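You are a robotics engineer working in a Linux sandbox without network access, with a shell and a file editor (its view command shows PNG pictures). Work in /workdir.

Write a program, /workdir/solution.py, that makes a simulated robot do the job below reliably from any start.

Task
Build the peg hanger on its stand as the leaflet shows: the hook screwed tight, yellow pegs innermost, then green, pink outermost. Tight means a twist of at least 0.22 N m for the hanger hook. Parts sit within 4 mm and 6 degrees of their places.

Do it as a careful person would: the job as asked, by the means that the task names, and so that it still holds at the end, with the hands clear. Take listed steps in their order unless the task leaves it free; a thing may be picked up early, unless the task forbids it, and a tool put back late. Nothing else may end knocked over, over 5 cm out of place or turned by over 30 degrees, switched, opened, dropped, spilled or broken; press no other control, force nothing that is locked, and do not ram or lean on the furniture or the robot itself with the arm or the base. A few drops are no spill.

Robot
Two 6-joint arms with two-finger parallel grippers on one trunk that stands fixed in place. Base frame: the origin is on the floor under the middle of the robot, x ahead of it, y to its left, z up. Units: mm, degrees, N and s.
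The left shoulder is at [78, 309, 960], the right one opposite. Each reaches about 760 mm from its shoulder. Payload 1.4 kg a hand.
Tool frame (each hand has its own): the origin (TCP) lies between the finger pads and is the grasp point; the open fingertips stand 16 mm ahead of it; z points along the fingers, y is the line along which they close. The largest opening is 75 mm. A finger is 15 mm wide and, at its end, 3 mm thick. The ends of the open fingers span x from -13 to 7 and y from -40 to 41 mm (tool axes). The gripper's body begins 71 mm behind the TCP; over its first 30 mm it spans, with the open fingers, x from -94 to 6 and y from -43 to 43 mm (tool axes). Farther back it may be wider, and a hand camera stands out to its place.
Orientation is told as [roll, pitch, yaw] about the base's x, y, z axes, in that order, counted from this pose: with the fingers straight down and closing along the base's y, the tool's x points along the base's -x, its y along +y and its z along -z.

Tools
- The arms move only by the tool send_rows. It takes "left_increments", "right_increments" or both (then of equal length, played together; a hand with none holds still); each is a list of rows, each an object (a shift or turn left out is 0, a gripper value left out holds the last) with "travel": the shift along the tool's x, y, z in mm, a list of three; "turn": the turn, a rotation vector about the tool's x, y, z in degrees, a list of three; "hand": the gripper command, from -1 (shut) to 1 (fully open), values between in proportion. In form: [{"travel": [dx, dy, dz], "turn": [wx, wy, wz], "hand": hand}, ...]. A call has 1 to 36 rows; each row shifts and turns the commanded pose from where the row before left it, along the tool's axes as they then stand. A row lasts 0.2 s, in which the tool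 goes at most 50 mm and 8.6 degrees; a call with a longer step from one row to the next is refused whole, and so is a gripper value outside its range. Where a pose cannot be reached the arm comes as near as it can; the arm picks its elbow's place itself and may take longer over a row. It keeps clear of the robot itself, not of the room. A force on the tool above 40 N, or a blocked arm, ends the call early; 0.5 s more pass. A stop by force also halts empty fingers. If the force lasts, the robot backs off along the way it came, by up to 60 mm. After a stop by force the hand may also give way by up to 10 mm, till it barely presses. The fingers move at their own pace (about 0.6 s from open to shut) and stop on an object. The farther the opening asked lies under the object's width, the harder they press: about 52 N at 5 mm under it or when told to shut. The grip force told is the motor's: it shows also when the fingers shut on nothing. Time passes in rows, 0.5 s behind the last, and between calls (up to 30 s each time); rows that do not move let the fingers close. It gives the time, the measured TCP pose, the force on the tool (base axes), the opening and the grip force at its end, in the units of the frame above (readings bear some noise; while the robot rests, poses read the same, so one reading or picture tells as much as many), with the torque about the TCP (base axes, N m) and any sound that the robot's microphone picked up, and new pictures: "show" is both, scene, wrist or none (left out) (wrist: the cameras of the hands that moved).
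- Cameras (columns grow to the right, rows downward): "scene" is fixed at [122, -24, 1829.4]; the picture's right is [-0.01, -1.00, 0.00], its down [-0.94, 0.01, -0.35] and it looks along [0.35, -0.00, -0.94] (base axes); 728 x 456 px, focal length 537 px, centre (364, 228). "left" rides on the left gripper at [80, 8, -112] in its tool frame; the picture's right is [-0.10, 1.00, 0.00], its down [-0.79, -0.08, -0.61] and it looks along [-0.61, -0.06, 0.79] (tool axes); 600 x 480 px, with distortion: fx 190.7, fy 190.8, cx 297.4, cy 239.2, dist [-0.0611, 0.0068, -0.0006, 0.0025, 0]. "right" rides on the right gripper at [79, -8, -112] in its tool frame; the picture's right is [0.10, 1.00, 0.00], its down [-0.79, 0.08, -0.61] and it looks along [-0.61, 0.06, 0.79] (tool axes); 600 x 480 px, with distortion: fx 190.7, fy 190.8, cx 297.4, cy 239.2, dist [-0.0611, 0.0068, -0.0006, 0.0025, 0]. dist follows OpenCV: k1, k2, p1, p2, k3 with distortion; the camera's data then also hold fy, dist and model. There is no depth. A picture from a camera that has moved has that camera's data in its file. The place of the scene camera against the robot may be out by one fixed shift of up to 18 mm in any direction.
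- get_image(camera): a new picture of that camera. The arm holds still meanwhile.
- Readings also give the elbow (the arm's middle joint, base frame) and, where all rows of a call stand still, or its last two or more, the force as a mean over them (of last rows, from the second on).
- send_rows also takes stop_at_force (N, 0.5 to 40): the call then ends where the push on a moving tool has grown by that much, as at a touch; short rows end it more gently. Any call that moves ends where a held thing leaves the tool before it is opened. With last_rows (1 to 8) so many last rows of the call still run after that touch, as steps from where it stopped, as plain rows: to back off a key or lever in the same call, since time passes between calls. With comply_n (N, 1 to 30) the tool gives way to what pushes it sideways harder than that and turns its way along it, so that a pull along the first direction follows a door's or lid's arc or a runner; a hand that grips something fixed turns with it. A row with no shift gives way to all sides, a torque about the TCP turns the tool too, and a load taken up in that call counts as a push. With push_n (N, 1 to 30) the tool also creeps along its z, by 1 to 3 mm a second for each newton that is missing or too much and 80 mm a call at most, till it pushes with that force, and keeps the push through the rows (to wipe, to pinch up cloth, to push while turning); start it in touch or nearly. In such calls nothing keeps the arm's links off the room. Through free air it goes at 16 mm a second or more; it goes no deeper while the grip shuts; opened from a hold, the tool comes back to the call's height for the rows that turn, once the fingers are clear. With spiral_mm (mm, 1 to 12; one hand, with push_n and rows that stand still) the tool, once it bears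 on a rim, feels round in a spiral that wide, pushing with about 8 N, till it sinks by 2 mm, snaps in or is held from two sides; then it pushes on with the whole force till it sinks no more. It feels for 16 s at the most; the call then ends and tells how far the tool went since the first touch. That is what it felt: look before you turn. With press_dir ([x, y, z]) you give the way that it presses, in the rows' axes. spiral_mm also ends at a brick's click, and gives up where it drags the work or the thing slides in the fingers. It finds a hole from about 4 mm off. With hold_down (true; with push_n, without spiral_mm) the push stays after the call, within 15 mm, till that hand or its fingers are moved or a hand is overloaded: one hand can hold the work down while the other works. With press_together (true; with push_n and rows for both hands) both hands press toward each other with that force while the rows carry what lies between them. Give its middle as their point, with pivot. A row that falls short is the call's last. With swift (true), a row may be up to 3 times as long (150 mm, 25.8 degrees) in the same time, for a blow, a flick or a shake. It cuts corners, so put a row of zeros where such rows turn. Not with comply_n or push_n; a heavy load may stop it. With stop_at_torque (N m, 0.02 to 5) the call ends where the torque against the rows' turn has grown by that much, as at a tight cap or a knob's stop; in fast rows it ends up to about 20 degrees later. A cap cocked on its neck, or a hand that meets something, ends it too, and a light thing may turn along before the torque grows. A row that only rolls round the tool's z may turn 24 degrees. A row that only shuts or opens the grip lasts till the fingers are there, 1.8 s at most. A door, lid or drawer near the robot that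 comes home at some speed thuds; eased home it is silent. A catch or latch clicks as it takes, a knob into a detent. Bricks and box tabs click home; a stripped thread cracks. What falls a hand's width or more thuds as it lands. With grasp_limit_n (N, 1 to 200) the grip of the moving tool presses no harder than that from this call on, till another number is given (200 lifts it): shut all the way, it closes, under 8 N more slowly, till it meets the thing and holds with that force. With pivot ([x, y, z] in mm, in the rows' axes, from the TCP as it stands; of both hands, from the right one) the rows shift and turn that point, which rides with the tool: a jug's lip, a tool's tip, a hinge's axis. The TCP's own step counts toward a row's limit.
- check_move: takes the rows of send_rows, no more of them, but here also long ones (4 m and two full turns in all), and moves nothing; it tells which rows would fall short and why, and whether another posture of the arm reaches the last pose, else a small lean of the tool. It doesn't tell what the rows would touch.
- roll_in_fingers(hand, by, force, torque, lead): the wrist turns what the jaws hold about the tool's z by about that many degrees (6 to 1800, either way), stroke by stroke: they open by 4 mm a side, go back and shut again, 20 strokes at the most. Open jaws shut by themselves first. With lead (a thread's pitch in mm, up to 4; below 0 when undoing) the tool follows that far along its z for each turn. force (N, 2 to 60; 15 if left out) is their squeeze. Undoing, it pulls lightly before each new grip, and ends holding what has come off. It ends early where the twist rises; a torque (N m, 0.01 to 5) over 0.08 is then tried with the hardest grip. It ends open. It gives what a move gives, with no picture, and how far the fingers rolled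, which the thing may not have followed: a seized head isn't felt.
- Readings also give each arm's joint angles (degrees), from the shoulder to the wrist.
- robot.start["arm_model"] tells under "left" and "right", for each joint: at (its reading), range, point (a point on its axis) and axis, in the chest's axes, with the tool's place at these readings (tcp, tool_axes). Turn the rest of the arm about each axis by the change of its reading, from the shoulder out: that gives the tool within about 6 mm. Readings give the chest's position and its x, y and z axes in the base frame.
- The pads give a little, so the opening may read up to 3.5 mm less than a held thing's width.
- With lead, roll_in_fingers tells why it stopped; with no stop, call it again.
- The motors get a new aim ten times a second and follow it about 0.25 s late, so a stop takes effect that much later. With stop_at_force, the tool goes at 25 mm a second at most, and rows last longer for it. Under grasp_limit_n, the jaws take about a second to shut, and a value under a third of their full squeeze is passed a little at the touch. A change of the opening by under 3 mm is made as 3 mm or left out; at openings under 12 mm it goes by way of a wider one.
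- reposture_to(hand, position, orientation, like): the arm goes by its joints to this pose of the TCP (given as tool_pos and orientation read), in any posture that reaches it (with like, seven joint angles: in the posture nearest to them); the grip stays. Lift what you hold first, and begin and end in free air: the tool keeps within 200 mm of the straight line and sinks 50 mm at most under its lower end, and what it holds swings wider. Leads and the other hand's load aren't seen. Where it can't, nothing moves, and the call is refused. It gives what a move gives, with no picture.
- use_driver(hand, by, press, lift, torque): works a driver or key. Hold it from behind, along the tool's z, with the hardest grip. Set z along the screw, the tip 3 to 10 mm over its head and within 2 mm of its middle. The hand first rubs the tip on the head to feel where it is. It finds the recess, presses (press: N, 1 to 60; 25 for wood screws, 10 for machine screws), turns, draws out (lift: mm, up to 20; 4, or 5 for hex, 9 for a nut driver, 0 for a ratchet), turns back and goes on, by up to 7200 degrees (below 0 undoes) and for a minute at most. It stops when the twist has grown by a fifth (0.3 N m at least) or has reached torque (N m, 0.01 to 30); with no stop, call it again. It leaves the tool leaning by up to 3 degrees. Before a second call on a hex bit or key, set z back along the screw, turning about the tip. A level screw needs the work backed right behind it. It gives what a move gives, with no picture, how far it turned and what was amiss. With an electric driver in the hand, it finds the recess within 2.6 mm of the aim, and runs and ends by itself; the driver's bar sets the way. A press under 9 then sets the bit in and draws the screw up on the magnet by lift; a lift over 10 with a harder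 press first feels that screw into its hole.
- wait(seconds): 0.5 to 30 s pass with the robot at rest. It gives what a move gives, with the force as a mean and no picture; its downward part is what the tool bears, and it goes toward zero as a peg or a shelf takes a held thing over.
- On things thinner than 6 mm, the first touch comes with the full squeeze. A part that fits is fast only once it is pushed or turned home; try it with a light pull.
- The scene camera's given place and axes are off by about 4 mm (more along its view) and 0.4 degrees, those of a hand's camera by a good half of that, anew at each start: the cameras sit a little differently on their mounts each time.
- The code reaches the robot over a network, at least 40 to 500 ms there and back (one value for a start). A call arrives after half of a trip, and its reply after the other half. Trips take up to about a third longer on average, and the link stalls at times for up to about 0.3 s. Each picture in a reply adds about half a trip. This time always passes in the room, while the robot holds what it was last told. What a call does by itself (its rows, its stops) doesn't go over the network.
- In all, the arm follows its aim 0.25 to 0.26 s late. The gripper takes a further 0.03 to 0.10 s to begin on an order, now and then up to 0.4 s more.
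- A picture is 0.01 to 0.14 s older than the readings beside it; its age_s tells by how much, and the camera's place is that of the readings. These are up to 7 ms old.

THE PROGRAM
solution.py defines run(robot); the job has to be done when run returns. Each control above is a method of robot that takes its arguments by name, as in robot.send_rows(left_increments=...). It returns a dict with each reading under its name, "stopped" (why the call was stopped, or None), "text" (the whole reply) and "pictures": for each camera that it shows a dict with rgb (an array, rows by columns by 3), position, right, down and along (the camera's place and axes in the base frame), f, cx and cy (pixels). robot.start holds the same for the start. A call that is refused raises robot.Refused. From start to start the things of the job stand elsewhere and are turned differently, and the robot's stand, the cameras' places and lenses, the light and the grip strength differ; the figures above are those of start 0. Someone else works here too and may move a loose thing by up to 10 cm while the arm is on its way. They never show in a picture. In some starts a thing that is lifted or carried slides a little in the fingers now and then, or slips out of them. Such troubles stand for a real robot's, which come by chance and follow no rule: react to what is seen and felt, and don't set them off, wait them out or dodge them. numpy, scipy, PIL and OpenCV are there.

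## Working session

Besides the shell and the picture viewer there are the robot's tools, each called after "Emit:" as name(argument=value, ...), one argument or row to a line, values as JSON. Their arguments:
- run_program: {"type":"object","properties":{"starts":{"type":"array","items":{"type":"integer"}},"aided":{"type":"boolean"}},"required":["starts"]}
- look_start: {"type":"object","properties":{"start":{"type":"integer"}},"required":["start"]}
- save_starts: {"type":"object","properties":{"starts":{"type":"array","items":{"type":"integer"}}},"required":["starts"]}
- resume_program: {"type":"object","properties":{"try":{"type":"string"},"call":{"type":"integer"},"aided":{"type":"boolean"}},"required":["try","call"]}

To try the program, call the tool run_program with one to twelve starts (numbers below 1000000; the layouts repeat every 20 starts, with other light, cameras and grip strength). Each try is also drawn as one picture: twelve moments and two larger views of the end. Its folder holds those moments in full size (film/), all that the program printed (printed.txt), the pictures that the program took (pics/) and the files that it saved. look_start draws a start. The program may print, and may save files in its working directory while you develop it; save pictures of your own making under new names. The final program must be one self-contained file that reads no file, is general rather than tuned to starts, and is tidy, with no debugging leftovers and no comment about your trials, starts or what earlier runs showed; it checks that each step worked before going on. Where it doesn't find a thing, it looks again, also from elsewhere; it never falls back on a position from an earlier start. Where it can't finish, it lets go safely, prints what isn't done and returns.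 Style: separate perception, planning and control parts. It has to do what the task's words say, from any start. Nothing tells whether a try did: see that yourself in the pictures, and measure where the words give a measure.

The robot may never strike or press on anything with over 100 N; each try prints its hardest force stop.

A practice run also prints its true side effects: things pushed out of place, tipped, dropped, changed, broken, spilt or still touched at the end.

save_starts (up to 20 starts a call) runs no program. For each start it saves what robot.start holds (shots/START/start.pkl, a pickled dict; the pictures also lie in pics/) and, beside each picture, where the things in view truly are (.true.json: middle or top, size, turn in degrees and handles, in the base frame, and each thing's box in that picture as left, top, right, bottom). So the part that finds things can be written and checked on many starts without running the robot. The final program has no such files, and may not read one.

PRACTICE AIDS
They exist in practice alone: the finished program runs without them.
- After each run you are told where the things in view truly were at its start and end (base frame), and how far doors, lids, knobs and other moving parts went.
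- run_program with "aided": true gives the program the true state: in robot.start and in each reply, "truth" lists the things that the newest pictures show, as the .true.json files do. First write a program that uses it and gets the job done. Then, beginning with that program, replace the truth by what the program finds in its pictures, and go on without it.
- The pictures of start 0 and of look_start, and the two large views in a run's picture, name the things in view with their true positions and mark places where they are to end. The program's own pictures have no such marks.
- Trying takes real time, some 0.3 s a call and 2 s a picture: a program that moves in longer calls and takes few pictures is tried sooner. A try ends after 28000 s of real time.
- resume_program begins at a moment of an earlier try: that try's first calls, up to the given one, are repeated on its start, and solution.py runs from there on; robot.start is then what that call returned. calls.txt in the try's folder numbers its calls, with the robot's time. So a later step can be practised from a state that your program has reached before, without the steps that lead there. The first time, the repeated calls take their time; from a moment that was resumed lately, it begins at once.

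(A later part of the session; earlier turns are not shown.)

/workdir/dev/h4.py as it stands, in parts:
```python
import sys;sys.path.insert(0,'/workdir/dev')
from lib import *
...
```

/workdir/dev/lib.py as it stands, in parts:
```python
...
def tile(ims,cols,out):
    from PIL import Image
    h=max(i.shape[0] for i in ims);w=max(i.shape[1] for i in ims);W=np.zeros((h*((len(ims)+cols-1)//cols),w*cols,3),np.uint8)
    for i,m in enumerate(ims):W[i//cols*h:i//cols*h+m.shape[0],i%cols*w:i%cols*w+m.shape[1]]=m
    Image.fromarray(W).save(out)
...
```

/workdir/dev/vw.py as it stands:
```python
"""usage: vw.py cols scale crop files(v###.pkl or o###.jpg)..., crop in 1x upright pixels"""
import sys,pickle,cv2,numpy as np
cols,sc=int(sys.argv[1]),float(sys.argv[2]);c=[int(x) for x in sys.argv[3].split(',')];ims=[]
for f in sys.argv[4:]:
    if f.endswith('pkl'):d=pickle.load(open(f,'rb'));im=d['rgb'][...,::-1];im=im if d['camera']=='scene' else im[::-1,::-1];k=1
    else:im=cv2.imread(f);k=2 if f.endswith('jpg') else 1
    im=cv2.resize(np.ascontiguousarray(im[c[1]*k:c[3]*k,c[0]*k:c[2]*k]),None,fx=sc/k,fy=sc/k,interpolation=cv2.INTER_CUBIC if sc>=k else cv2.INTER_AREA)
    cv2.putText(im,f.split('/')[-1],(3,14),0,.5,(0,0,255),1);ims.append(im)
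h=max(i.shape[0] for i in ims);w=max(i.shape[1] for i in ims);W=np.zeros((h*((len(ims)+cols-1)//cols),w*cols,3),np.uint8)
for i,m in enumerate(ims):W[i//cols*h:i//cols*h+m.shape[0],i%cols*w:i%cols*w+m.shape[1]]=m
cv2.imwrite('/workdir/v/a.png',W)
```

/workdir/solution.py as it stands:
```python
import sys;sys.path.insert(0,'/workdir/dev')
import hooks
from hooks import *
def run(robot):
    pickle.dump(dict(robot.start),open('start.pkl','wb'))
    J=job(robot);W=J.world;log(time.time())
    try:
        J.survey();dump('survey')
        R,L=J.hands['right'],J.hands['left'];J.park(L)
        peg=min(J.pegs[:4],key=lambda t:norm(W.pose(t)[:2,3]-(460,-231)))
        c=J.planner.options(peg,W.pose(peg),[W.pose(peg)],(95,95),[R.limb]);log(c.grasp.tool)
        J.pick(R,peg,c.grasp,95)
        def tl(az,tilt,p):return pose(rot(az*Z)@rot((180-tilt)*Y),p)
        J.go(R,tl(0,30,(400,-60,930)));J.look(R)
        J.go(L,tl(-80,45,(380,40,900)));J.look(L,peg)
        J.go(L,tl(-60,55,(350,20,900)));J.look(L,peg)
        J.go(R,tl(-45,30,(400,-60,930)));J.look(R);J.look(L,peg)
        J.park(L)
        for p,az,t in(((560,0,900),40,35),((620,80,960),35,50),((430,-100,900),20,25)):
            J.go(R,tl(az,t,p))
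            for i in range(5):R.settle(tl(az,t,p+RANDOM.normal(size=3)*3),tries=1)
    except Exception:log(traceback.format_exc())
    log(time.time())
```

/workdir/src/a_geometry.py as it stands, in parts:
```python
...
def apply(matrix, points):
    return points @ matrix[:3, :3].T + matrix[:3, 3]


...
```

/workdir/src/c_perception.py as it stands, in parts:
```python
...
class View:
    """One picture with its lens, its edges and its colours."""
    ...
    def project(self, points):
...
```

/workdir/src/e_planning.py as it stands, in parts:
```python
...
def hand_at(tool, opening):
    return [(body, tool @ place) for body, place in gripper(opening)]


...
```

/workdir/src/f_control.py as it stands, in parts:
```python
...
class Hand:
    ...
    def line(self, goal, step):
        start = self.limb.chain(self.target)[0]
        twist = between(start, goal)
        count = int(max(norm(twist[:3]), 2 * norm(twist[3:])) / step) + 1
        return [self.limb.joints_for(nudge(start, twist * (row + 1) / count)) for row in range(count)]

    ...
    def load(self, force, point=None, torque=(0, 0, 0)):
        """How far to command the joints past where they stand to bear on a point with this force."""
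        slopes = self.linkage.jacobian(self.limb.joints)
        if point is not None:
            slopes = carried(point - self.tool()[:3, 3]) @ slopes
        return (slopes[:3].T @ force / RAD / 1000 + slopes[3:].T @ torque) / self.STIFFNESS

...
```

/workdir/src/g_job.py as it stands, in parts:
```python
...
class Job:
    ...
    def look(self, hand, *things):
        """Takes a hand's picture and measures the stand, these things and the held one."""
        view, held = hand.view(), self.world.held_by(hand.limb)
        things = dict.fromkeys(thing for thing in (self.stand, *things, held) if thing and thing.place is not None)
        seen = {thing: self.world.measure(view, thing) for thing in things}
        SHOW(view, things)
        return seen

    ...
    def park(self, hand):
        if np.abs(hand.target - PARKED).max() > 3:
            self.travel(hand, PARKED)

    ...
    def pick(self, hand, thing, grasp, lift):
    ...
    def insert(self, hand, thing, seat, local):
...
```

View /workdir/v/a.png

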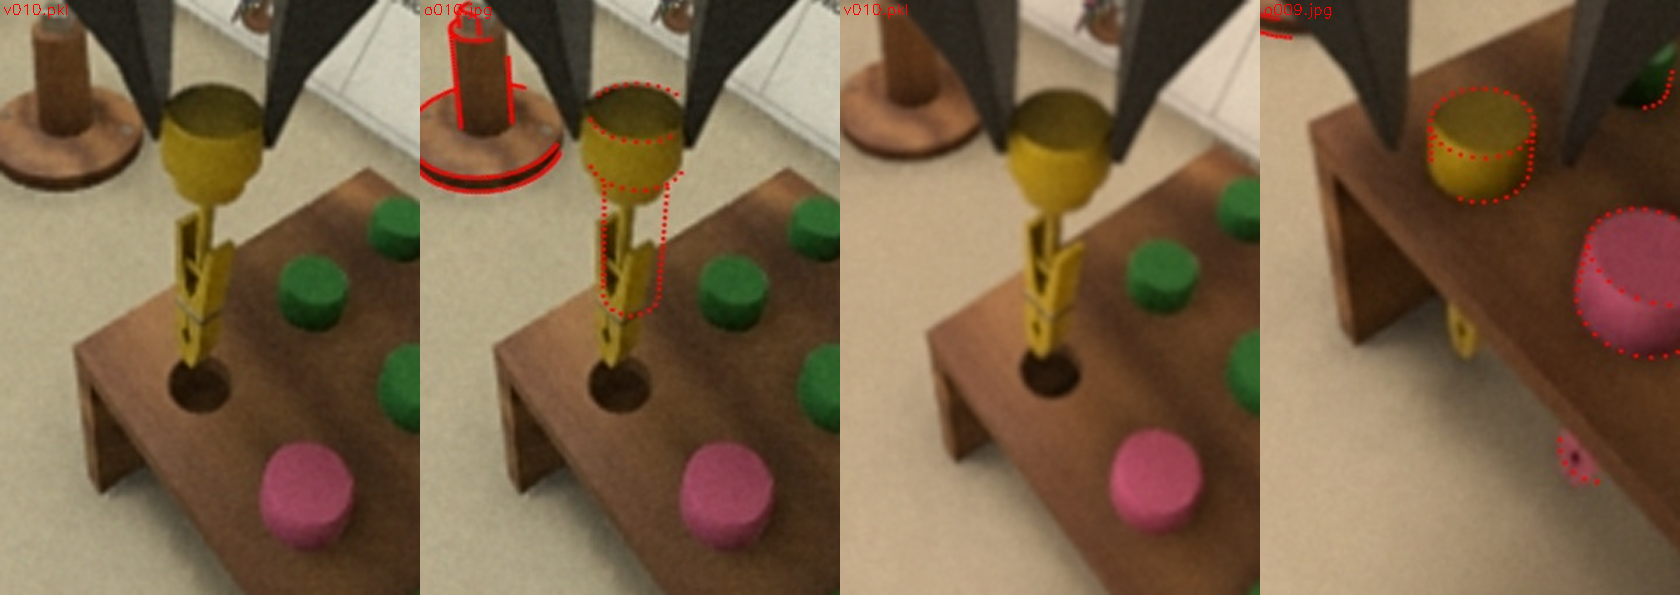

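```bash
cd /workdir; python3 - <<'E'
s=open('solution.py').read()
s=s.replace("        J.pick(R,peg,c.grasp,95)\n","        try:J.pick(R,peg,c.grasp,95)\n        except Setback:pass\n")
a=s.index("        J.go(R,tl(0,30,(400");b=s.index("        J.park(L)\n        for")
s=s[:a]+'''        J.go(R,tl(45,20,(420,-60,1010)));J.look(R)
        J.go(L,tl(-45,55,(400,-25,915)));J.look(L,peg)
        J.go(L,tl(-85,55,(420,-20,915)));J.look(L,peg)
        J.go(L,tl(-45,55,(380,-10,915)))
        J.go(R,tl(90,20,(420,-60,1010)));J.look(R);J.look(L,peg)
        J.go(R,tl(0,20,(420,-60,1010)));J.look(R);J.look(L,peg)
        J.go(R,tl(45,50,(420,-60,1010)));J.look(R);J.look(L,peg)
'''+s[b:]
open('solution.py','w').write(s)
E
sed -i 's/^        J.go(L,tl(-45,55,(400,-25,915)))/        J.go(L,tl(-45,55,(380,-15,900)))/; s/tl(-85,55,(420,-20,915))/tl(-85,55,(415,0,900))/; s/tl(-45,55,(380,-10,915))/tl(-45,55,(380,-15,900))/' solution.py; sed -i 's/tl(\(-[48]5\),55,(\([0-9]*\),\(-\?[0-9]*\),900))/tl(\1,40,(\2,\3,1000))/; s/,-60,1010/,-60,960/' solution.py; grep -n 'J.go' solution.py
```

```text
15:        J.go(R,tl(45,20,(420,-60,960)));J.look(R)
16:        J.go(L,tl(-45,40,(380,-15,1000)));J.look(L,peg)
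17:        J.go(L,tl(-85,40,(415,0,1000)));J.look(L,peg)
18:        J.go(L,tl(-45,40,(380,-15,1000)))
19:        J.go(R,tl(90,20,(420,-60,960)));J.look(R);J.look(L,peg)
20:        J.go(R,tl(0,20,(420,-60,960)));J.look(R);J.look(L,peg)
21:        J.go(R,tl(45,50,(420,-60,960)));J.look(R);J.look(L,peg)
24:            J.go(R,tl(az,t,p))
```

Emit:
run_program(
  starts=[21],
)

```text
start 21: the program ran to its end; ended at 184 s after 65 calls; force stops 0; side effects: sock peg yellow1 is still touched; picture: runs/011_start21/film.png
truly, at the start (base frame, mm): hanger hub middle [725.0, 240.0, 765.0], turned -89.0 degrees; hanger arm middle [396.0, 242.0, 761.0], turned -86.0 degrees; hanger arm middle [446.0, 246.0, 761.0], turned -86.0 degrees; hanger arm middle [496.0, 250.0, 761.0], turned -86.0 degrees; hanger arm middle [545.0, 254.0, 761.0], turned -86.0 degrees; hanging peg middle [510.0, -369.0, 797.0], turned -90.0 degrees; hanging peg middle [460.0, -231.0, 797.0], turned -90.0 degrees; hanging peg middle [460.0, -369.0, 797.0], turned -90.0 degrees; hanging peg middle [560.0, -369.0, 797.0], turned -90.0 degrees; hanging peg middle [460.0, -323.0, 797.0], turned -90.0 degrees; hanging peg middle [510.0, -277.0, 797.0], turned -90.0 degrees; hanging peg middle [560.0, -231.0, 797.0], turned -90.0 degrees; hanging peg middle [510.0, -231.0, 797.0], turned -90.0 degrees; hanging peg middle [560.0, -277.0, 797.0], turned -90.0 degrees; hanging peg middle [560.0, -323.0, 797.0], turned -90.0 degrees; hanging peg middle [460.0, -277.0, 797.0], turned -90.0 degrees
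truly, at the end (base frame, mm): hanger hub middle [725.0, 240.0, 765.0], turned -89.0 degrees; hanger arm middle [396.0, 242.0, 761.0], turned -86.0 degrees; hanger arm middle [446.0, 246.0, 761.0], turned -86.0 degrees; hanger arm middle [496.0, 250.0, 761.0], turned -86.0 degrees; hanger arm middle [545.0, 254.0, 761.0], turned -86.0 degrees; hanging peg middle [510.0, -369.0, 797.0], turned -90.0 degrees; hanging peg middle [470.0, -87.0, 877.0], turned -79.0 degrees; hanging peg middle [460.0, -369.0, 797.0], turned -90.0 degrees; hanging peg middle [560.0, -369.0, 797.0], turned -90.0 degrees; hanging peg middle [460.0, -323.0, 797.0], turned -90.0 degrees; hanging peg middle [510.0, -277.0, 797.0], turned -90.0 degrees; hanging peg middle [560.0, -231.0, 797.0], turned -90.0 degrees; hanging peg middle [510.0, -231.0, 797.0], turned -90.0 degrees; hanging peg middle [560.0, -277.0, 797.0], turned -90.0 degrees; hanging peg middle [560.0, -323.0, 797.0], turned -90.0 degrees; hanging peg middle [460.0, -277.0, 797.0], turned -90.0 degrees
```

```bash
cd /workdir; for r in $(ls -d runs/* | tail -1); do cut -c1-170 $r/log.txt | sed -n '/shut/,$p' | head -60; done
```

```text
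[38] shut 22.6 22.2
   see #10 | stand 0.89/1.0 1.7 X1 | peg 0.53/0.8 1.5 X4
   see #11 | stand 0.86/0.9 2.1 X1 | peg 0.53/0.8 1.6 X2
   see #12 | stand 0.82/1.0 4.3 X3 | peg 0.43/0.7 8.3 X16
   see #13 | stand 0.77/0.8 1.4 X1 | peg 0.34/0.7 6.1 X9
   see #14 | stand 0.90/1.0 6.2 X7 | peg 0.54/0.8 1.0 X2
   see #15 | stand 0.83/1.0 1.4 X1 | peg 0.39/0.6 5.8 X10
   see #16 | stand 0.89/0.5 2.9 X3 | peg 0.55/0.8 0.5 X3
   see #17 | stand 0.82/1.0 3.0 X3 | peg 0.45/0.6 7.2 X15
   see #18 | stand 0.92/1.0 0.9 X0 | peg 0.60/0.8 1.4 X5
   see #19 | stand 0.86/1.0 0.9 X1 | peg 0.28/0.6 5.4 X13
[76] settle [ 39.24 -36.46  15.07] [-3.48 -3.91  6.12 -8.91  8.94 13.91] [-0.8 -0.8  0.8 -0.8  0.8  0.8] [11.44  5.23  0.79]
[78] settle [ 29.74 -30.08  11.76] [-2.6  -4.45  7.55 -8.97  8.25 12.86] [-0.8 -0.8  0.8 -0.8  0.8  0.8] [11.39  5.23  0.79]
[80] settle [ 29.33 -31.65   3.64] [ -2.75  -4.83  10.04 -10.82   8.12  12.93] [-0.8 -0.8  0.8 -0.8  0.8  0.8] [11.44  5.23  0.79]
[81] settle [ 31.63 -30.98  14.49] [-2.74 -4.79  7.75 -9.31  8.32 12.84] [-0.8 -0.8  0.8 -0.8  0.8  0.8] [11.41  5.23  0.79]
[83] settle [ 30.76 -29.8    7.43] [-2.62 -3.6   6.84 -8.98  8.36 12.89] [-0.8 -0.8  0.8 -0.8  0.8  0.8] [11.26  5.24  0.79]
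[84] settle [ 28.21 -30.81   9.45] [ -0.79   7.46 -15.73   4.17  14.49  12.56] [-0.8   0.8  -0.8   0.66  0.8   0.8 ] [11.97  4.93  1.12]
[87] settle [ 34.34 -26.4   18.89] [ -1.15   5.77 -12.9    0.47  13.33  13.77] [-0.8  0.8 -0.8  0.8  0.8  0.8] [11.97  4.88  1.12]
[89] settle [ 40.82 -20.56  51.33] [ -0.8    4.33 -14.66  -1.41  14.11  13.25] [-0.8   0.8  -0.8   0.31  0.8   0.8 ] [11.98  4.93  1.12]
[92] settle [ 33.59 -26.66  18.66] [ -0.99   5.28 -12.01   0.43  13.79  13.46] [-0.8   0.8  -0.8   0.46  0.8   0.8 ] [11.94  4.89  1.12]
[94] settle [ 30.22 -30.6   22.91] [ -1.08   8.72 -20.38   5.22  13.95  13.33] [-0.8  0.8 -0.8  0.8  0.8  0.8] [11.95  4.9   1.12]
[99] settle [-42.85  -4.55 -27.42] [ 5.87 -1.52  7.31  1.22 14.9  21.55] [0.8  0.27 0.8  0.8  0.8  0.8 ] [7.77 4.83 0.54]
[100] settle [-29.56  -6.75 -24.34] [ 4.39 -0.05  4.7   1.52 14.27 22.1 ] [0.8  0.25 0.8  0.8  0.8  0.8 ] [7.88 4.81 0.54]
[102] settle [-28.75  -6.08 -23.07] [ 4.55  0.1   4.15  2.02 14.5  22.15] [0.8  0.28 0.8  0.8  0.8  0.8 ] [7.82 4.83 0.54]
[103] settle [-27.19  -3.09 -22.17] [ 4.77  0.43  3.5   2.15 14.39 22.41] [0.8  0.43 0.8  0.8  0.8  0.8 ] [7.81 4.84 0.54]
[105] settle [-28.13  -2.36 -22.3 ] [ 5.05  0.41  3.58  2.15 14.64 22.64] [0.8  0.58 0.8  0.8  0.8  0.8 ] [7.71 4.83 0.54]
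[105] 1798393148.5146954
```

```bash
cd /workdir; sed -n '30,56p' runs/011_start21/calls.txt | cut -c1-260; python3 dev/vw.py 4 1.5 150,130,450,430 runs/011_start21/v01{2,3,5,7,9,4,6,8}.pkl
```

```text
30 85.2 s get_image
31 89.0 s send_rows
32 89.1 s get_image
33 97.3 s send_rows
34 97.4 s get_image
35 100.7 s send_rows
36 100.8 s get_image
37 105.5 s send_rows
38 109.3 s send_rows
39 109.4 s get_image
40 109.7 s get_image
41 112.9 s send_rows
42 113.0 s get_image
43 113.3 s get_image
44 118.0 s send_rows
45 118.1 s get_image
46 118.4 s get_image
47 127.1 s send_rows
48 131.6 s send_rows
49 134.3 s send_rows
50 137.1 s send_rows
51 139.9 s send_rows
52 142.7 s send_rows
53 145.7 s send_rows
54 146.9 s send_rows
55 148.0 s send_rows
56 152.2 s send_rows
```

View /workdir/v/a.png

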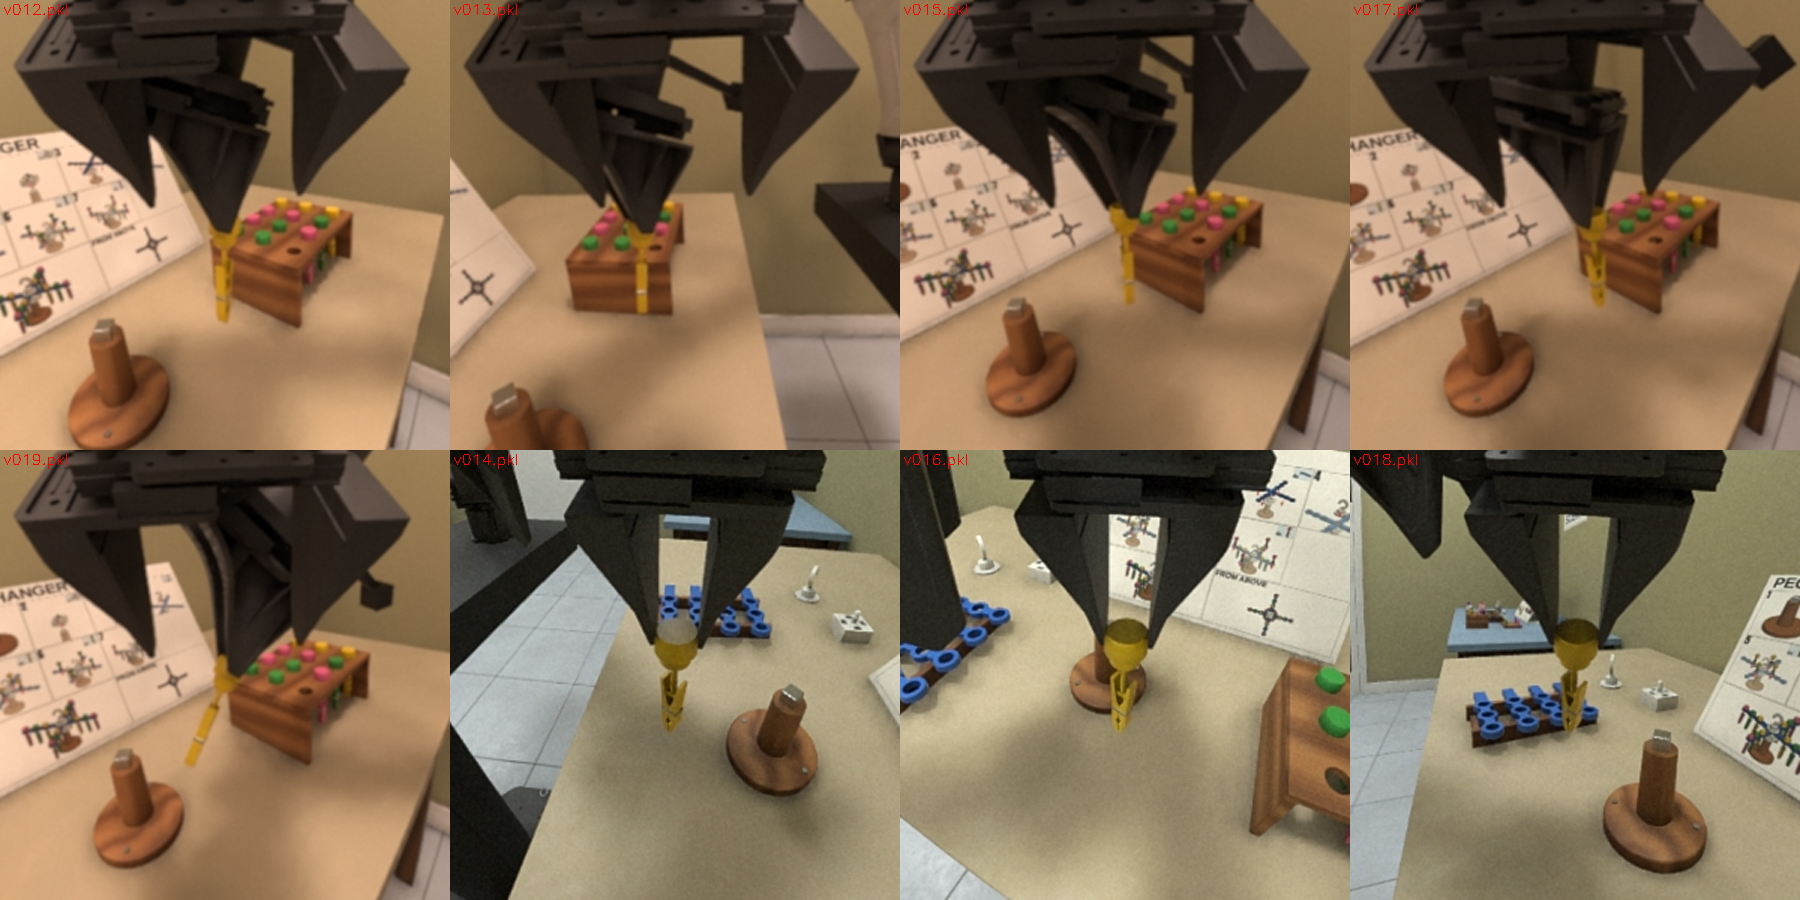

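```bash
cd /workdir; cat >> dev/lib.py <<'E'
PARTS={p.name:p for p in(STAND,HUB,ARM,HOOK,PEG,RACK,RAILS,LEAFLET)}
def loadview(f):
    d=pickle.load(open(f,'rb'));P=d['pose']
    v=View(d['camera'],dict(rgb=d['rgb'],f=d['focal'][0],fy=d['focal'][1],cx=d['middle'][0]+.5,cy=d['middle'][1]+.5,dist=d['dist'],right=P[:3,0],down=P[:3,1],along=P[:3,2],position=P[:3,3]))
    return v,d
def screens_of(d,skip):
    s=[(PARTS[n].body,M,-.15) for i,(n,c,M,h,u) in enumerate(d['things']) if i!=skip]
    for k,(t,o) in d['tools'].items():s+=[(b,m,1.5 if k==d['camera'] else 6) for b,m in hand_at(t,o)[:3 if k==d['camera'] else 4]]
    return s
E
cat > dev/h5.py <<'E'
import sys;sys.path.insert(0,'/workdir/dev')
from lib import *
ims=[]
for n,ax in((13,0),(15,0),(17,1),(16,1),(16,0),(18,1)):
    v,d=loadview(f'/workdir/runs/011_start21/v0{n}.pkl');M=[t[2] for t in d['things'] if t[3]][0]
    u,w=np.meshgrid(np.arange(-20,20,1/7),np.arange(5,-100,-1/7));P=np.zeros(u.shape+(3,));P[...,ax]=u;P[...,2]=w
    im=cv2.remap(v.image,v.project(apply(M,P)).astype(np.float32),None,cv2.INTER_CUBIC).clip(0,255).astype(np.uint8)
    for z in range(0,-100,-10):cv2.line(im,(0,(5-z)*7),(25,(5-z)*7),(255,0,0));cv2.putText(im,str(-z),(0,(5-z)*7-2),0,.4,(255,0,0))
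    for x in range(-15,16,5):cv2.line(im,((x+20)*7,0),((x+20)*7,15),(255,0,0));cv2.line(im,((x+20)*7,720),((x+20)*7,735),(255,0,0))
    ims.append(im)
tile(ims,6,'/workdir/v/a.png')
E
python3 dev/h5.py; grep -o '"name": "hanging peg[^}]*' shots/1/pics/000_scene.true.json | head -1
```

```text
"name": "hanging peg", "centre": [510.0, -369.0, 797.0], "size": [24.0, 24.0, 92.0], "yaw": -90.0, "tilt": 0, "foot_top_z": [751.0, 843.0], "box": [468, 131, 480, 143]
```

View /workdir/v/a.png

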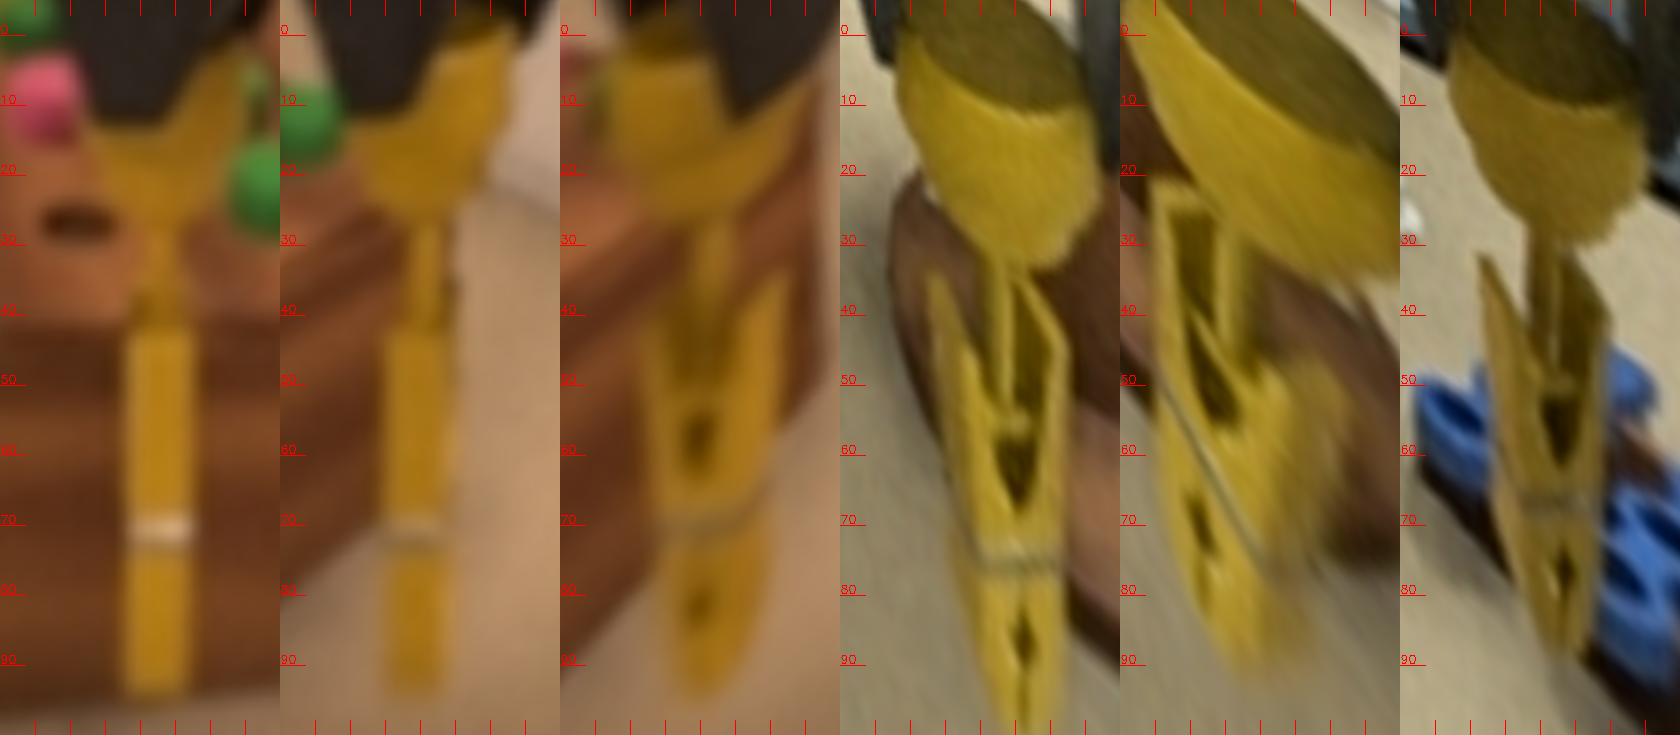

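```bash
cd /workdir; ls; wc -l src/*.py dev/*.py; cat src/a_geometry.py
```

```text
dev
pics
runs
shots
solution.py
src
start0
v
   292 src/a_geometry.py
   107 src/b_parts.py
   261 src/c_perception.py
   280 src/d_world.py
   206 src/e_planning.py
   117 src/f_control.py
   151 src/g_job.py
    46 dev/ba.py
    12 dev/chk.py
    15 dev/col.py
    20 dev/h1.py
    22 dev/h2.py
    20 dev/h3.py
    16 dev/h4.py
    11 dev/h5.py
    38 dev/hooks.py
    42 dev/kin.py
    29 dev/lib.py
    30 dev/models.py
    15 dev/mont.py
    10 dev/reach.py
    34 dev/rob.py
     6 dev/t1.py
    22 dev/t10.py
     9 dev/t11.py
    27 dev/t12.py
    23 dev/t2.py
    12 dev/t3.py
    11 dev/t4.py
    13 dev/t5.py
    19 dev/t6.py
    35 dev/t7.py
    35 dev/t8.py
    16 dev/t9.py
   163 dev/vis.py
    11 dev/vw.py
    13 dev/zoom.py
  2189 total
"""Builds the peg hanger on its stand: hub, four arms, hook, then the pegs by colour.

Lengths are in mm and angles in degrees.  A pose is a 4 x 4 matrix.  A twist is a shift
and a rotation vector, both along the outer frame's axes and about the body's own origin.
"""
import itertools
from dataclasses import dataclass, field

import cv2
import numpy as np
from scipy.spatial import ConvexHull, cKDTree
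from scipy.spatial.transform import Rotation

# ======================================================================================
# Geometry
# ======================================================================================

X, Y, Z = np.eye(3)
RAD = np.pi / 180


def rot(vector):
    return Rotation.from_rotvec(np.asarray(vector, float) * RAD).as_matrix()


def pose(rotation=np.eye(3), position=(0, 0, 0)):
    matrix = np.eye(4)
    matrix[:3, :3], matrix[:3, 3] = rotation, position
    return matrix


def at(x=0.0, y=0.0, z=0.0, yaw=0.0):
    return pose(rot(yaw * Z), (x, y, z))


def inverse(matrix):
    return pose(matrix[:3, :3].T, -matrix[:3, :3].T @ matrix[:3, 3])


def apply(matrix, points):
    return points @ matrix[:3, :3].T + matrix[:3, 3]


def nudge(matrix, twist):
    return pose(rot(twist[3:]) @ matrix[:3, :3], matrix[:3, 3] + twist[:3])


def shifted(matrix, shift):
    return pose(matrix[:3, :3], matrix[:3, 3] + shift)


def between(start, end):
    """The twist that takes start to end."""
    turn = Rotation.from_matrix(end[:3, :3] @ start[:3, :3].T).as_rotvec() / RAD
    return np.r_[end[:3, 3] - start[:3, 3], turn]


def carried(offset):
    """Maps a body's twist to the twist of a point fixed to it at this offset."""
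    matrix = np.eye(6)
    matrix[:3, 3:] = np.cross(np.eye(3), offset).T * RAD
    return matrix


def turned(matrix):
    """Maps a twist along a frame's own axes to the outer axes."""
    return np.kron(np.eye(2), matrix[:3, :3])


def norm(vectors):
    return np.linalg.norm(vectors, axis=-1)


def unit(vectors):
    return vectors / np.maximum(norm(vectors), 1e-9)[..., None]


def facing(direction, position=(0, 0, 0)):
    """A pose whose z axis is the given direction."""
    z = unit(np.asarray(direction, float))
    x = unit(np.cross(Y if abs(z[1]) < 0.9 else X, z))
    return pose(np.c_[x, np.cross(z, x), z], position)


def nearest_rotation(matrix):
    u, _, vt = np.linalg.svd(matrix)
    return u @ vt


def lean(matrix):
    """Degrees between a pose's z axis and the vertical."""
    return np.arccos(np.clip(matrix[2, 2], -1, 1)) / RAD


def dashes(start, end, step):
    """Points and tangents spread along a line."""
    count = max(1, int(norm(end - start) / step))
    points = start + np.outer(np.arange(1, count + 1) / (count + 1), end - start)
    return points, np.tile(unit(end - start), (count, 1))


class Solid:
    """A convex solid: what lies behind all its planes, less its holes."""

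    def __init__(self, corners, holes=()):
        self.corners, self.holes = np.asarray(corners, float), holes
        self.hull = ConvexHull(self.corners)
        self.planes = np.unique(self.hull.equations.round(5), axis=0)

    def distance(self, points):
        return (points @ self.planes[:, :3].T + self.planes[:, 3]).max(-1)

    def span(self, eye, rays, grow):
        """Where along each ray it enters and leaves the solid."""
        slope = rays @ self.planes[:, :3].T
        slope[np.abs(slope) < 1e-9] = 1e-9
        reach = (grow - self.planes[:, :3] @ eye - self.planes[:, 3]) / slope
        return np.where(slope < 0, reach, -1e9).max(1), np.where(slope > 0, reach, 1e9).min(1)

    def hides(self, eye, rays, grow):
        enter, leave = self.span(eye, rays, grow)
        enter, leave = np.maximum(enter, 0), np.minimum(leave, 1)
        hidden = leave > enter
        for hole in self.holes if hidden.any() else ():
            start, end = hole.span(eye, rays, 0.05 - grow)
            hidden &= (start > enter) | (end < leave)
        return hidden

    def creases(self, step):
        hull = self.hull
        for facet, neighbours in enumerate(hull.neighbors):
            for corner, other in enumerate(neighbours):
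                if other > facet and hull.equations[facet, :3] @ hull.equations[other, :3] < 0.9:
                    yield dashes(*self.corners[np.delete(hull.simplices[facet], corner)], step)

    def flanks(self, eye, step):
        return []


class Cylinder(Solid):
    def __init__(self, radius, bottom, top, frame=np.eye(4), holes=()):
        self.radius, self.ends, self.frame, self.holes = radius, (bottom, top), frame, holes
        self.origin, self.axis = frame[:3, 3], frame[:3, 2]
        level = self.axis @ self.origin
        self.planes = np.array([[*self.axis, -top - level], [*-self.axis, bottom + level]])
        self.corners = np.vstack([points for points, _ in self.creases(radius / 3)])

    def across(self, vectors):
        return vectors - (vectors @ self.axis)[..., None] * self.axis

    def distance(self, points):
        return np.maximum(super().distance(points), norm(self.across(points - self.origin)) - self.radius)

    def span(self, eye, rays, grow):
        enter, leave = super().span(eye, rays, grow)
        eye, rays = self.across(eye - self.origin), self.across(rays)
        a, b = (rays ** 2).sum(1) + 1e-12, rays @ eye
        root = np.sqrt(np.maximum(b * b - a * (eye @ eye - (self.radius + grow) ** 2), 0))
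        return np.maximum(enter, (-b - root) / a), np.minimum(leave, (-b + root) / a)

    def creases(self, step):
        count = max(12, int(2 * np.pi * self.radius / step))
        angle = (np.arange(count) + 0.5) * 2 * np.pi / count
        outward = np.c_[np.cos(angle), np.sin(angle), np.zeros(count)]
        for z in self.ends:
            yield apply(self.frame, self.radius * outward + z * Z), np.cross(Z, outward) @ self.frame[:3, :3].T

    def flanks(self, eye, step):
        """The two lines along which the eye grazes the cylinder."""
        toward = self.across(eye - self.origin)
        angle = np.arccos(min(1, self.radius / (norm(toward) + 1e-9))) / RAD
        feet = self.origin + self.radius * rot(np.outer((-angle, angle), self.axis)) @ unit(toward)
        return [dashes(*(foot + z * self.axis for z in self.ends), step) for foot in feet]


def box(xs, ys, zs, frame=np.eye(4), holes=()):
    return Solid(apply(frame, np.array(list(itertools.product(xs, ys, zs)), float)), holes)


def both(half):
    return -half, half


class Body:
    """A union of solids, with its edges and clouds of points on and within it."""

    def __init__(self, solids, step=2.5):
        self.solids, self.step = solids, step
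        self.corners = np.vstack([solid.corners for solid in solids])
        self.centre = (self.corners.min(0) + self.corners.max(0)) / 2
        self.radius = norm(self.corners - self.centre).max()

    def distance(self, points):
        """Roughly how far each point lies outside; holes count as filled."""
        return np.min([solid.distance(points) for solid in self.solids], axis=0)

    def depth(self, points):
        return np.max([np.min([-solid.distance(points)] + [hole.distance(points) for hole in solid.holes], axis=0)
                       for solid in self.solids], axis=0)

    def hides(self, eye, points, grow):
        return np.any([solid.hides(eye, points - eye, grow) for solid in self.solids], axis=0)

    def sample(self):
        """Keeps those creases of the solids that are still creases of their union."""
        lines = [line for solid in self.solids for piece in (solid, *solid.holes) for line in piece.creases(self.step)]
        points, tangents = map(np.vstack, zip(*lines))
        u = unit(np.cross(tangents, (0.31, 0.53, 0.79)))
        angles = np.arange(24) * np.pi / 12
        filled = np.mean([self.depth(points + 0.3 * (np.cos(a) * u + np.sin(a) * np.cross(tangents, u))) > 0
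                          for a in angles], axis=0)
        sharp = np.abs(np.abs(filled - 0.5) - 0.28) < 0.2
        self.edge_points, self.edge_tangents = points[sharp], tangents[sharp]
        grid = []
        for solid in self.solids:
            axes = [np.linspace(low + 0.01, high - 0.01, int((high - low) / (2 * self.step)) + 3)
                    for low, high in zip(solid.corners.min(0), solid.corners.max(0))]
            grid.append(np.stack(np.meshgrid(*axes), -1).reshape(-1, 3))
        grid = np.vstack(grid)
        depth = self.depth(grid)
        self.cloud = np.vstack([self.edge_points, grid[(depth > 0) & (depth < 1.5 * self.step)]])
        self.core = np.random.default_rng(0).permutation(grid[depth > 0.8])[:60]
        return self

    def outline(self, eye):
        lines = [line for solid in self.solids for line in solid.flanks(eye, self.step)]
        return map(np.vstack, zip((self.edge_points, self.edge_tangents), *lines))


class Linkage:
    """Kinematics of one arm: a swivel, three parallel hinges and a two-axis wrist."""
    JOINTS = [0, 1, 3, 4, 5, 6]
    SQUARE = np.array([0.0, 0, 90, 0, 90, 0])
    STRAIGHT_ELBOW = 15.0

    def __init__(self, model, chest):
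        self.limits = np.array(model["range"], float)[self.JOINTS]
        self.limits[2, 0] = self.STRAIGHT_ELBOW
        self.zero = np.array(model["at"])[self.JOINTS]
        self.points = np.array(model["point"])[self.JOINTS] + chest
        self.axes = unit(np.array(model["axis"])[self.JOINTS])
        self.tool = pose(nearest_rotation(np.array(model["tool_axes"]).T), np.array(model["tcp"]) + chest)
        tool, self.points, axes = self.chain(self.SQUARE)
        self.zero, self.axes, self.tool = self.SQUARE, axes.round(), pose(tool[:3, :3].round(), tool[:3, 3])
        self.points[:, 1] = self.tool[1, 3] = self.points[:, 1].mean()
        self.points[4, 2] = self.points[5, 2] = self.points[3, 2]
        self.points[2, 0] = self.points[1, 0]
        self.base = self.points[0]
        self.signs = (self.axes * [-Z, Y, Y, Y, Z, -X]).sum(1)

    def chain(self, joints):
        """The tool's pose, and a point on and the direction of each joint's axis."""
        motion, points, axes = np.eye(4), [], []
        for point, axis, turn in zip(self.points, self.axes, rot(self.axes * (joints - self.zero)[:, None])):
            points.append(apply(motion, point))
            axes.append(motion[:3, :3] @ axis)
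            motion = motion @ pose(turn, point - turn @ point)
        return motion @ self.tool, np.array(points), np.array(axes)

    def forward(self, joints):
        return self.chain(joints)[0]

    def jacobian(self, joints):
        tool, points, axes = self.chain(joints)
        return np.vstack([np.cross(axes, tool[:3, 3] - points).T * RAD, axes.T])

    def backward(self, tools):
        """Joint angles for one pose or many; beyond reach, the elbow's angle runs on below straight."""
        base, shoulder, elbow, hinge, wrist, _ = self.points
        rotation = tools[..., :3, :3] @ self.tool[:3, :3].T
        centre = tools[..., :3, 3] + rotation @ (wrist - self.tool[:3, 3]) - base
        swivel = np.arctan2(centre[..., 1], centre[..., 0])
        cos, sin = np.cos(swivel)[..., None], np.sin(swivel)[..., None]
        radial = cos * rotation[..., 0, :] + sin * rotation[..., 1, :]
        sideways = cos * rotation[..., 1, :] - sin * rotation[..., 0, :]
        pitch = np.arctan2(-rotation[..., 2, 0], radial[..., 0])
        link = wrist[0] - hinge[0]
        out = norm(centre[..., :2]) - link * np.cos(pitch) - (shoulder - base)[0]
        up = centre[..., 2] + link * np.sin(pitch) - (shoulder - base)[2]
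        upper, fore = norm(elbow - shoulder), norm(hinge - elbow)
        cosine = (out ** 2 + up ** 2 - upper ** 2 - fore ** 2) / (2 * upper * fore)
        bend = np.arccos(np.clip(cosine, -1, 1))
        raised = np.arctan2(out, up) - np.arctan2(fore * np.sin(bend), upper + fore * np.cos(bend))
        folded = bend + np.arcsin((hinge - elbow)[2] / fore) - np.maximum(cosine - 1, 0)
        angles = np.stack([-swivel, raised, folded, (pitch - raised - folded + 1.5 * np.pi) % (2 * np.pi) - np.pi,
                           np.arccos(np.clip(-sideways[..., 0], -1, 1)),
                           np.arctan2(sideways[..., 2], sideways[..., 1])], -1) / RAD
        return self.SQUARE + self.signs * (angles - self.SQUARE)

    def room(self, joints):
        """Degrees left to the nearest joint limit."""
        return np.minimum(joints - self.limits[:, 0], self.limits[:, 1] - joints).min(-1)
```

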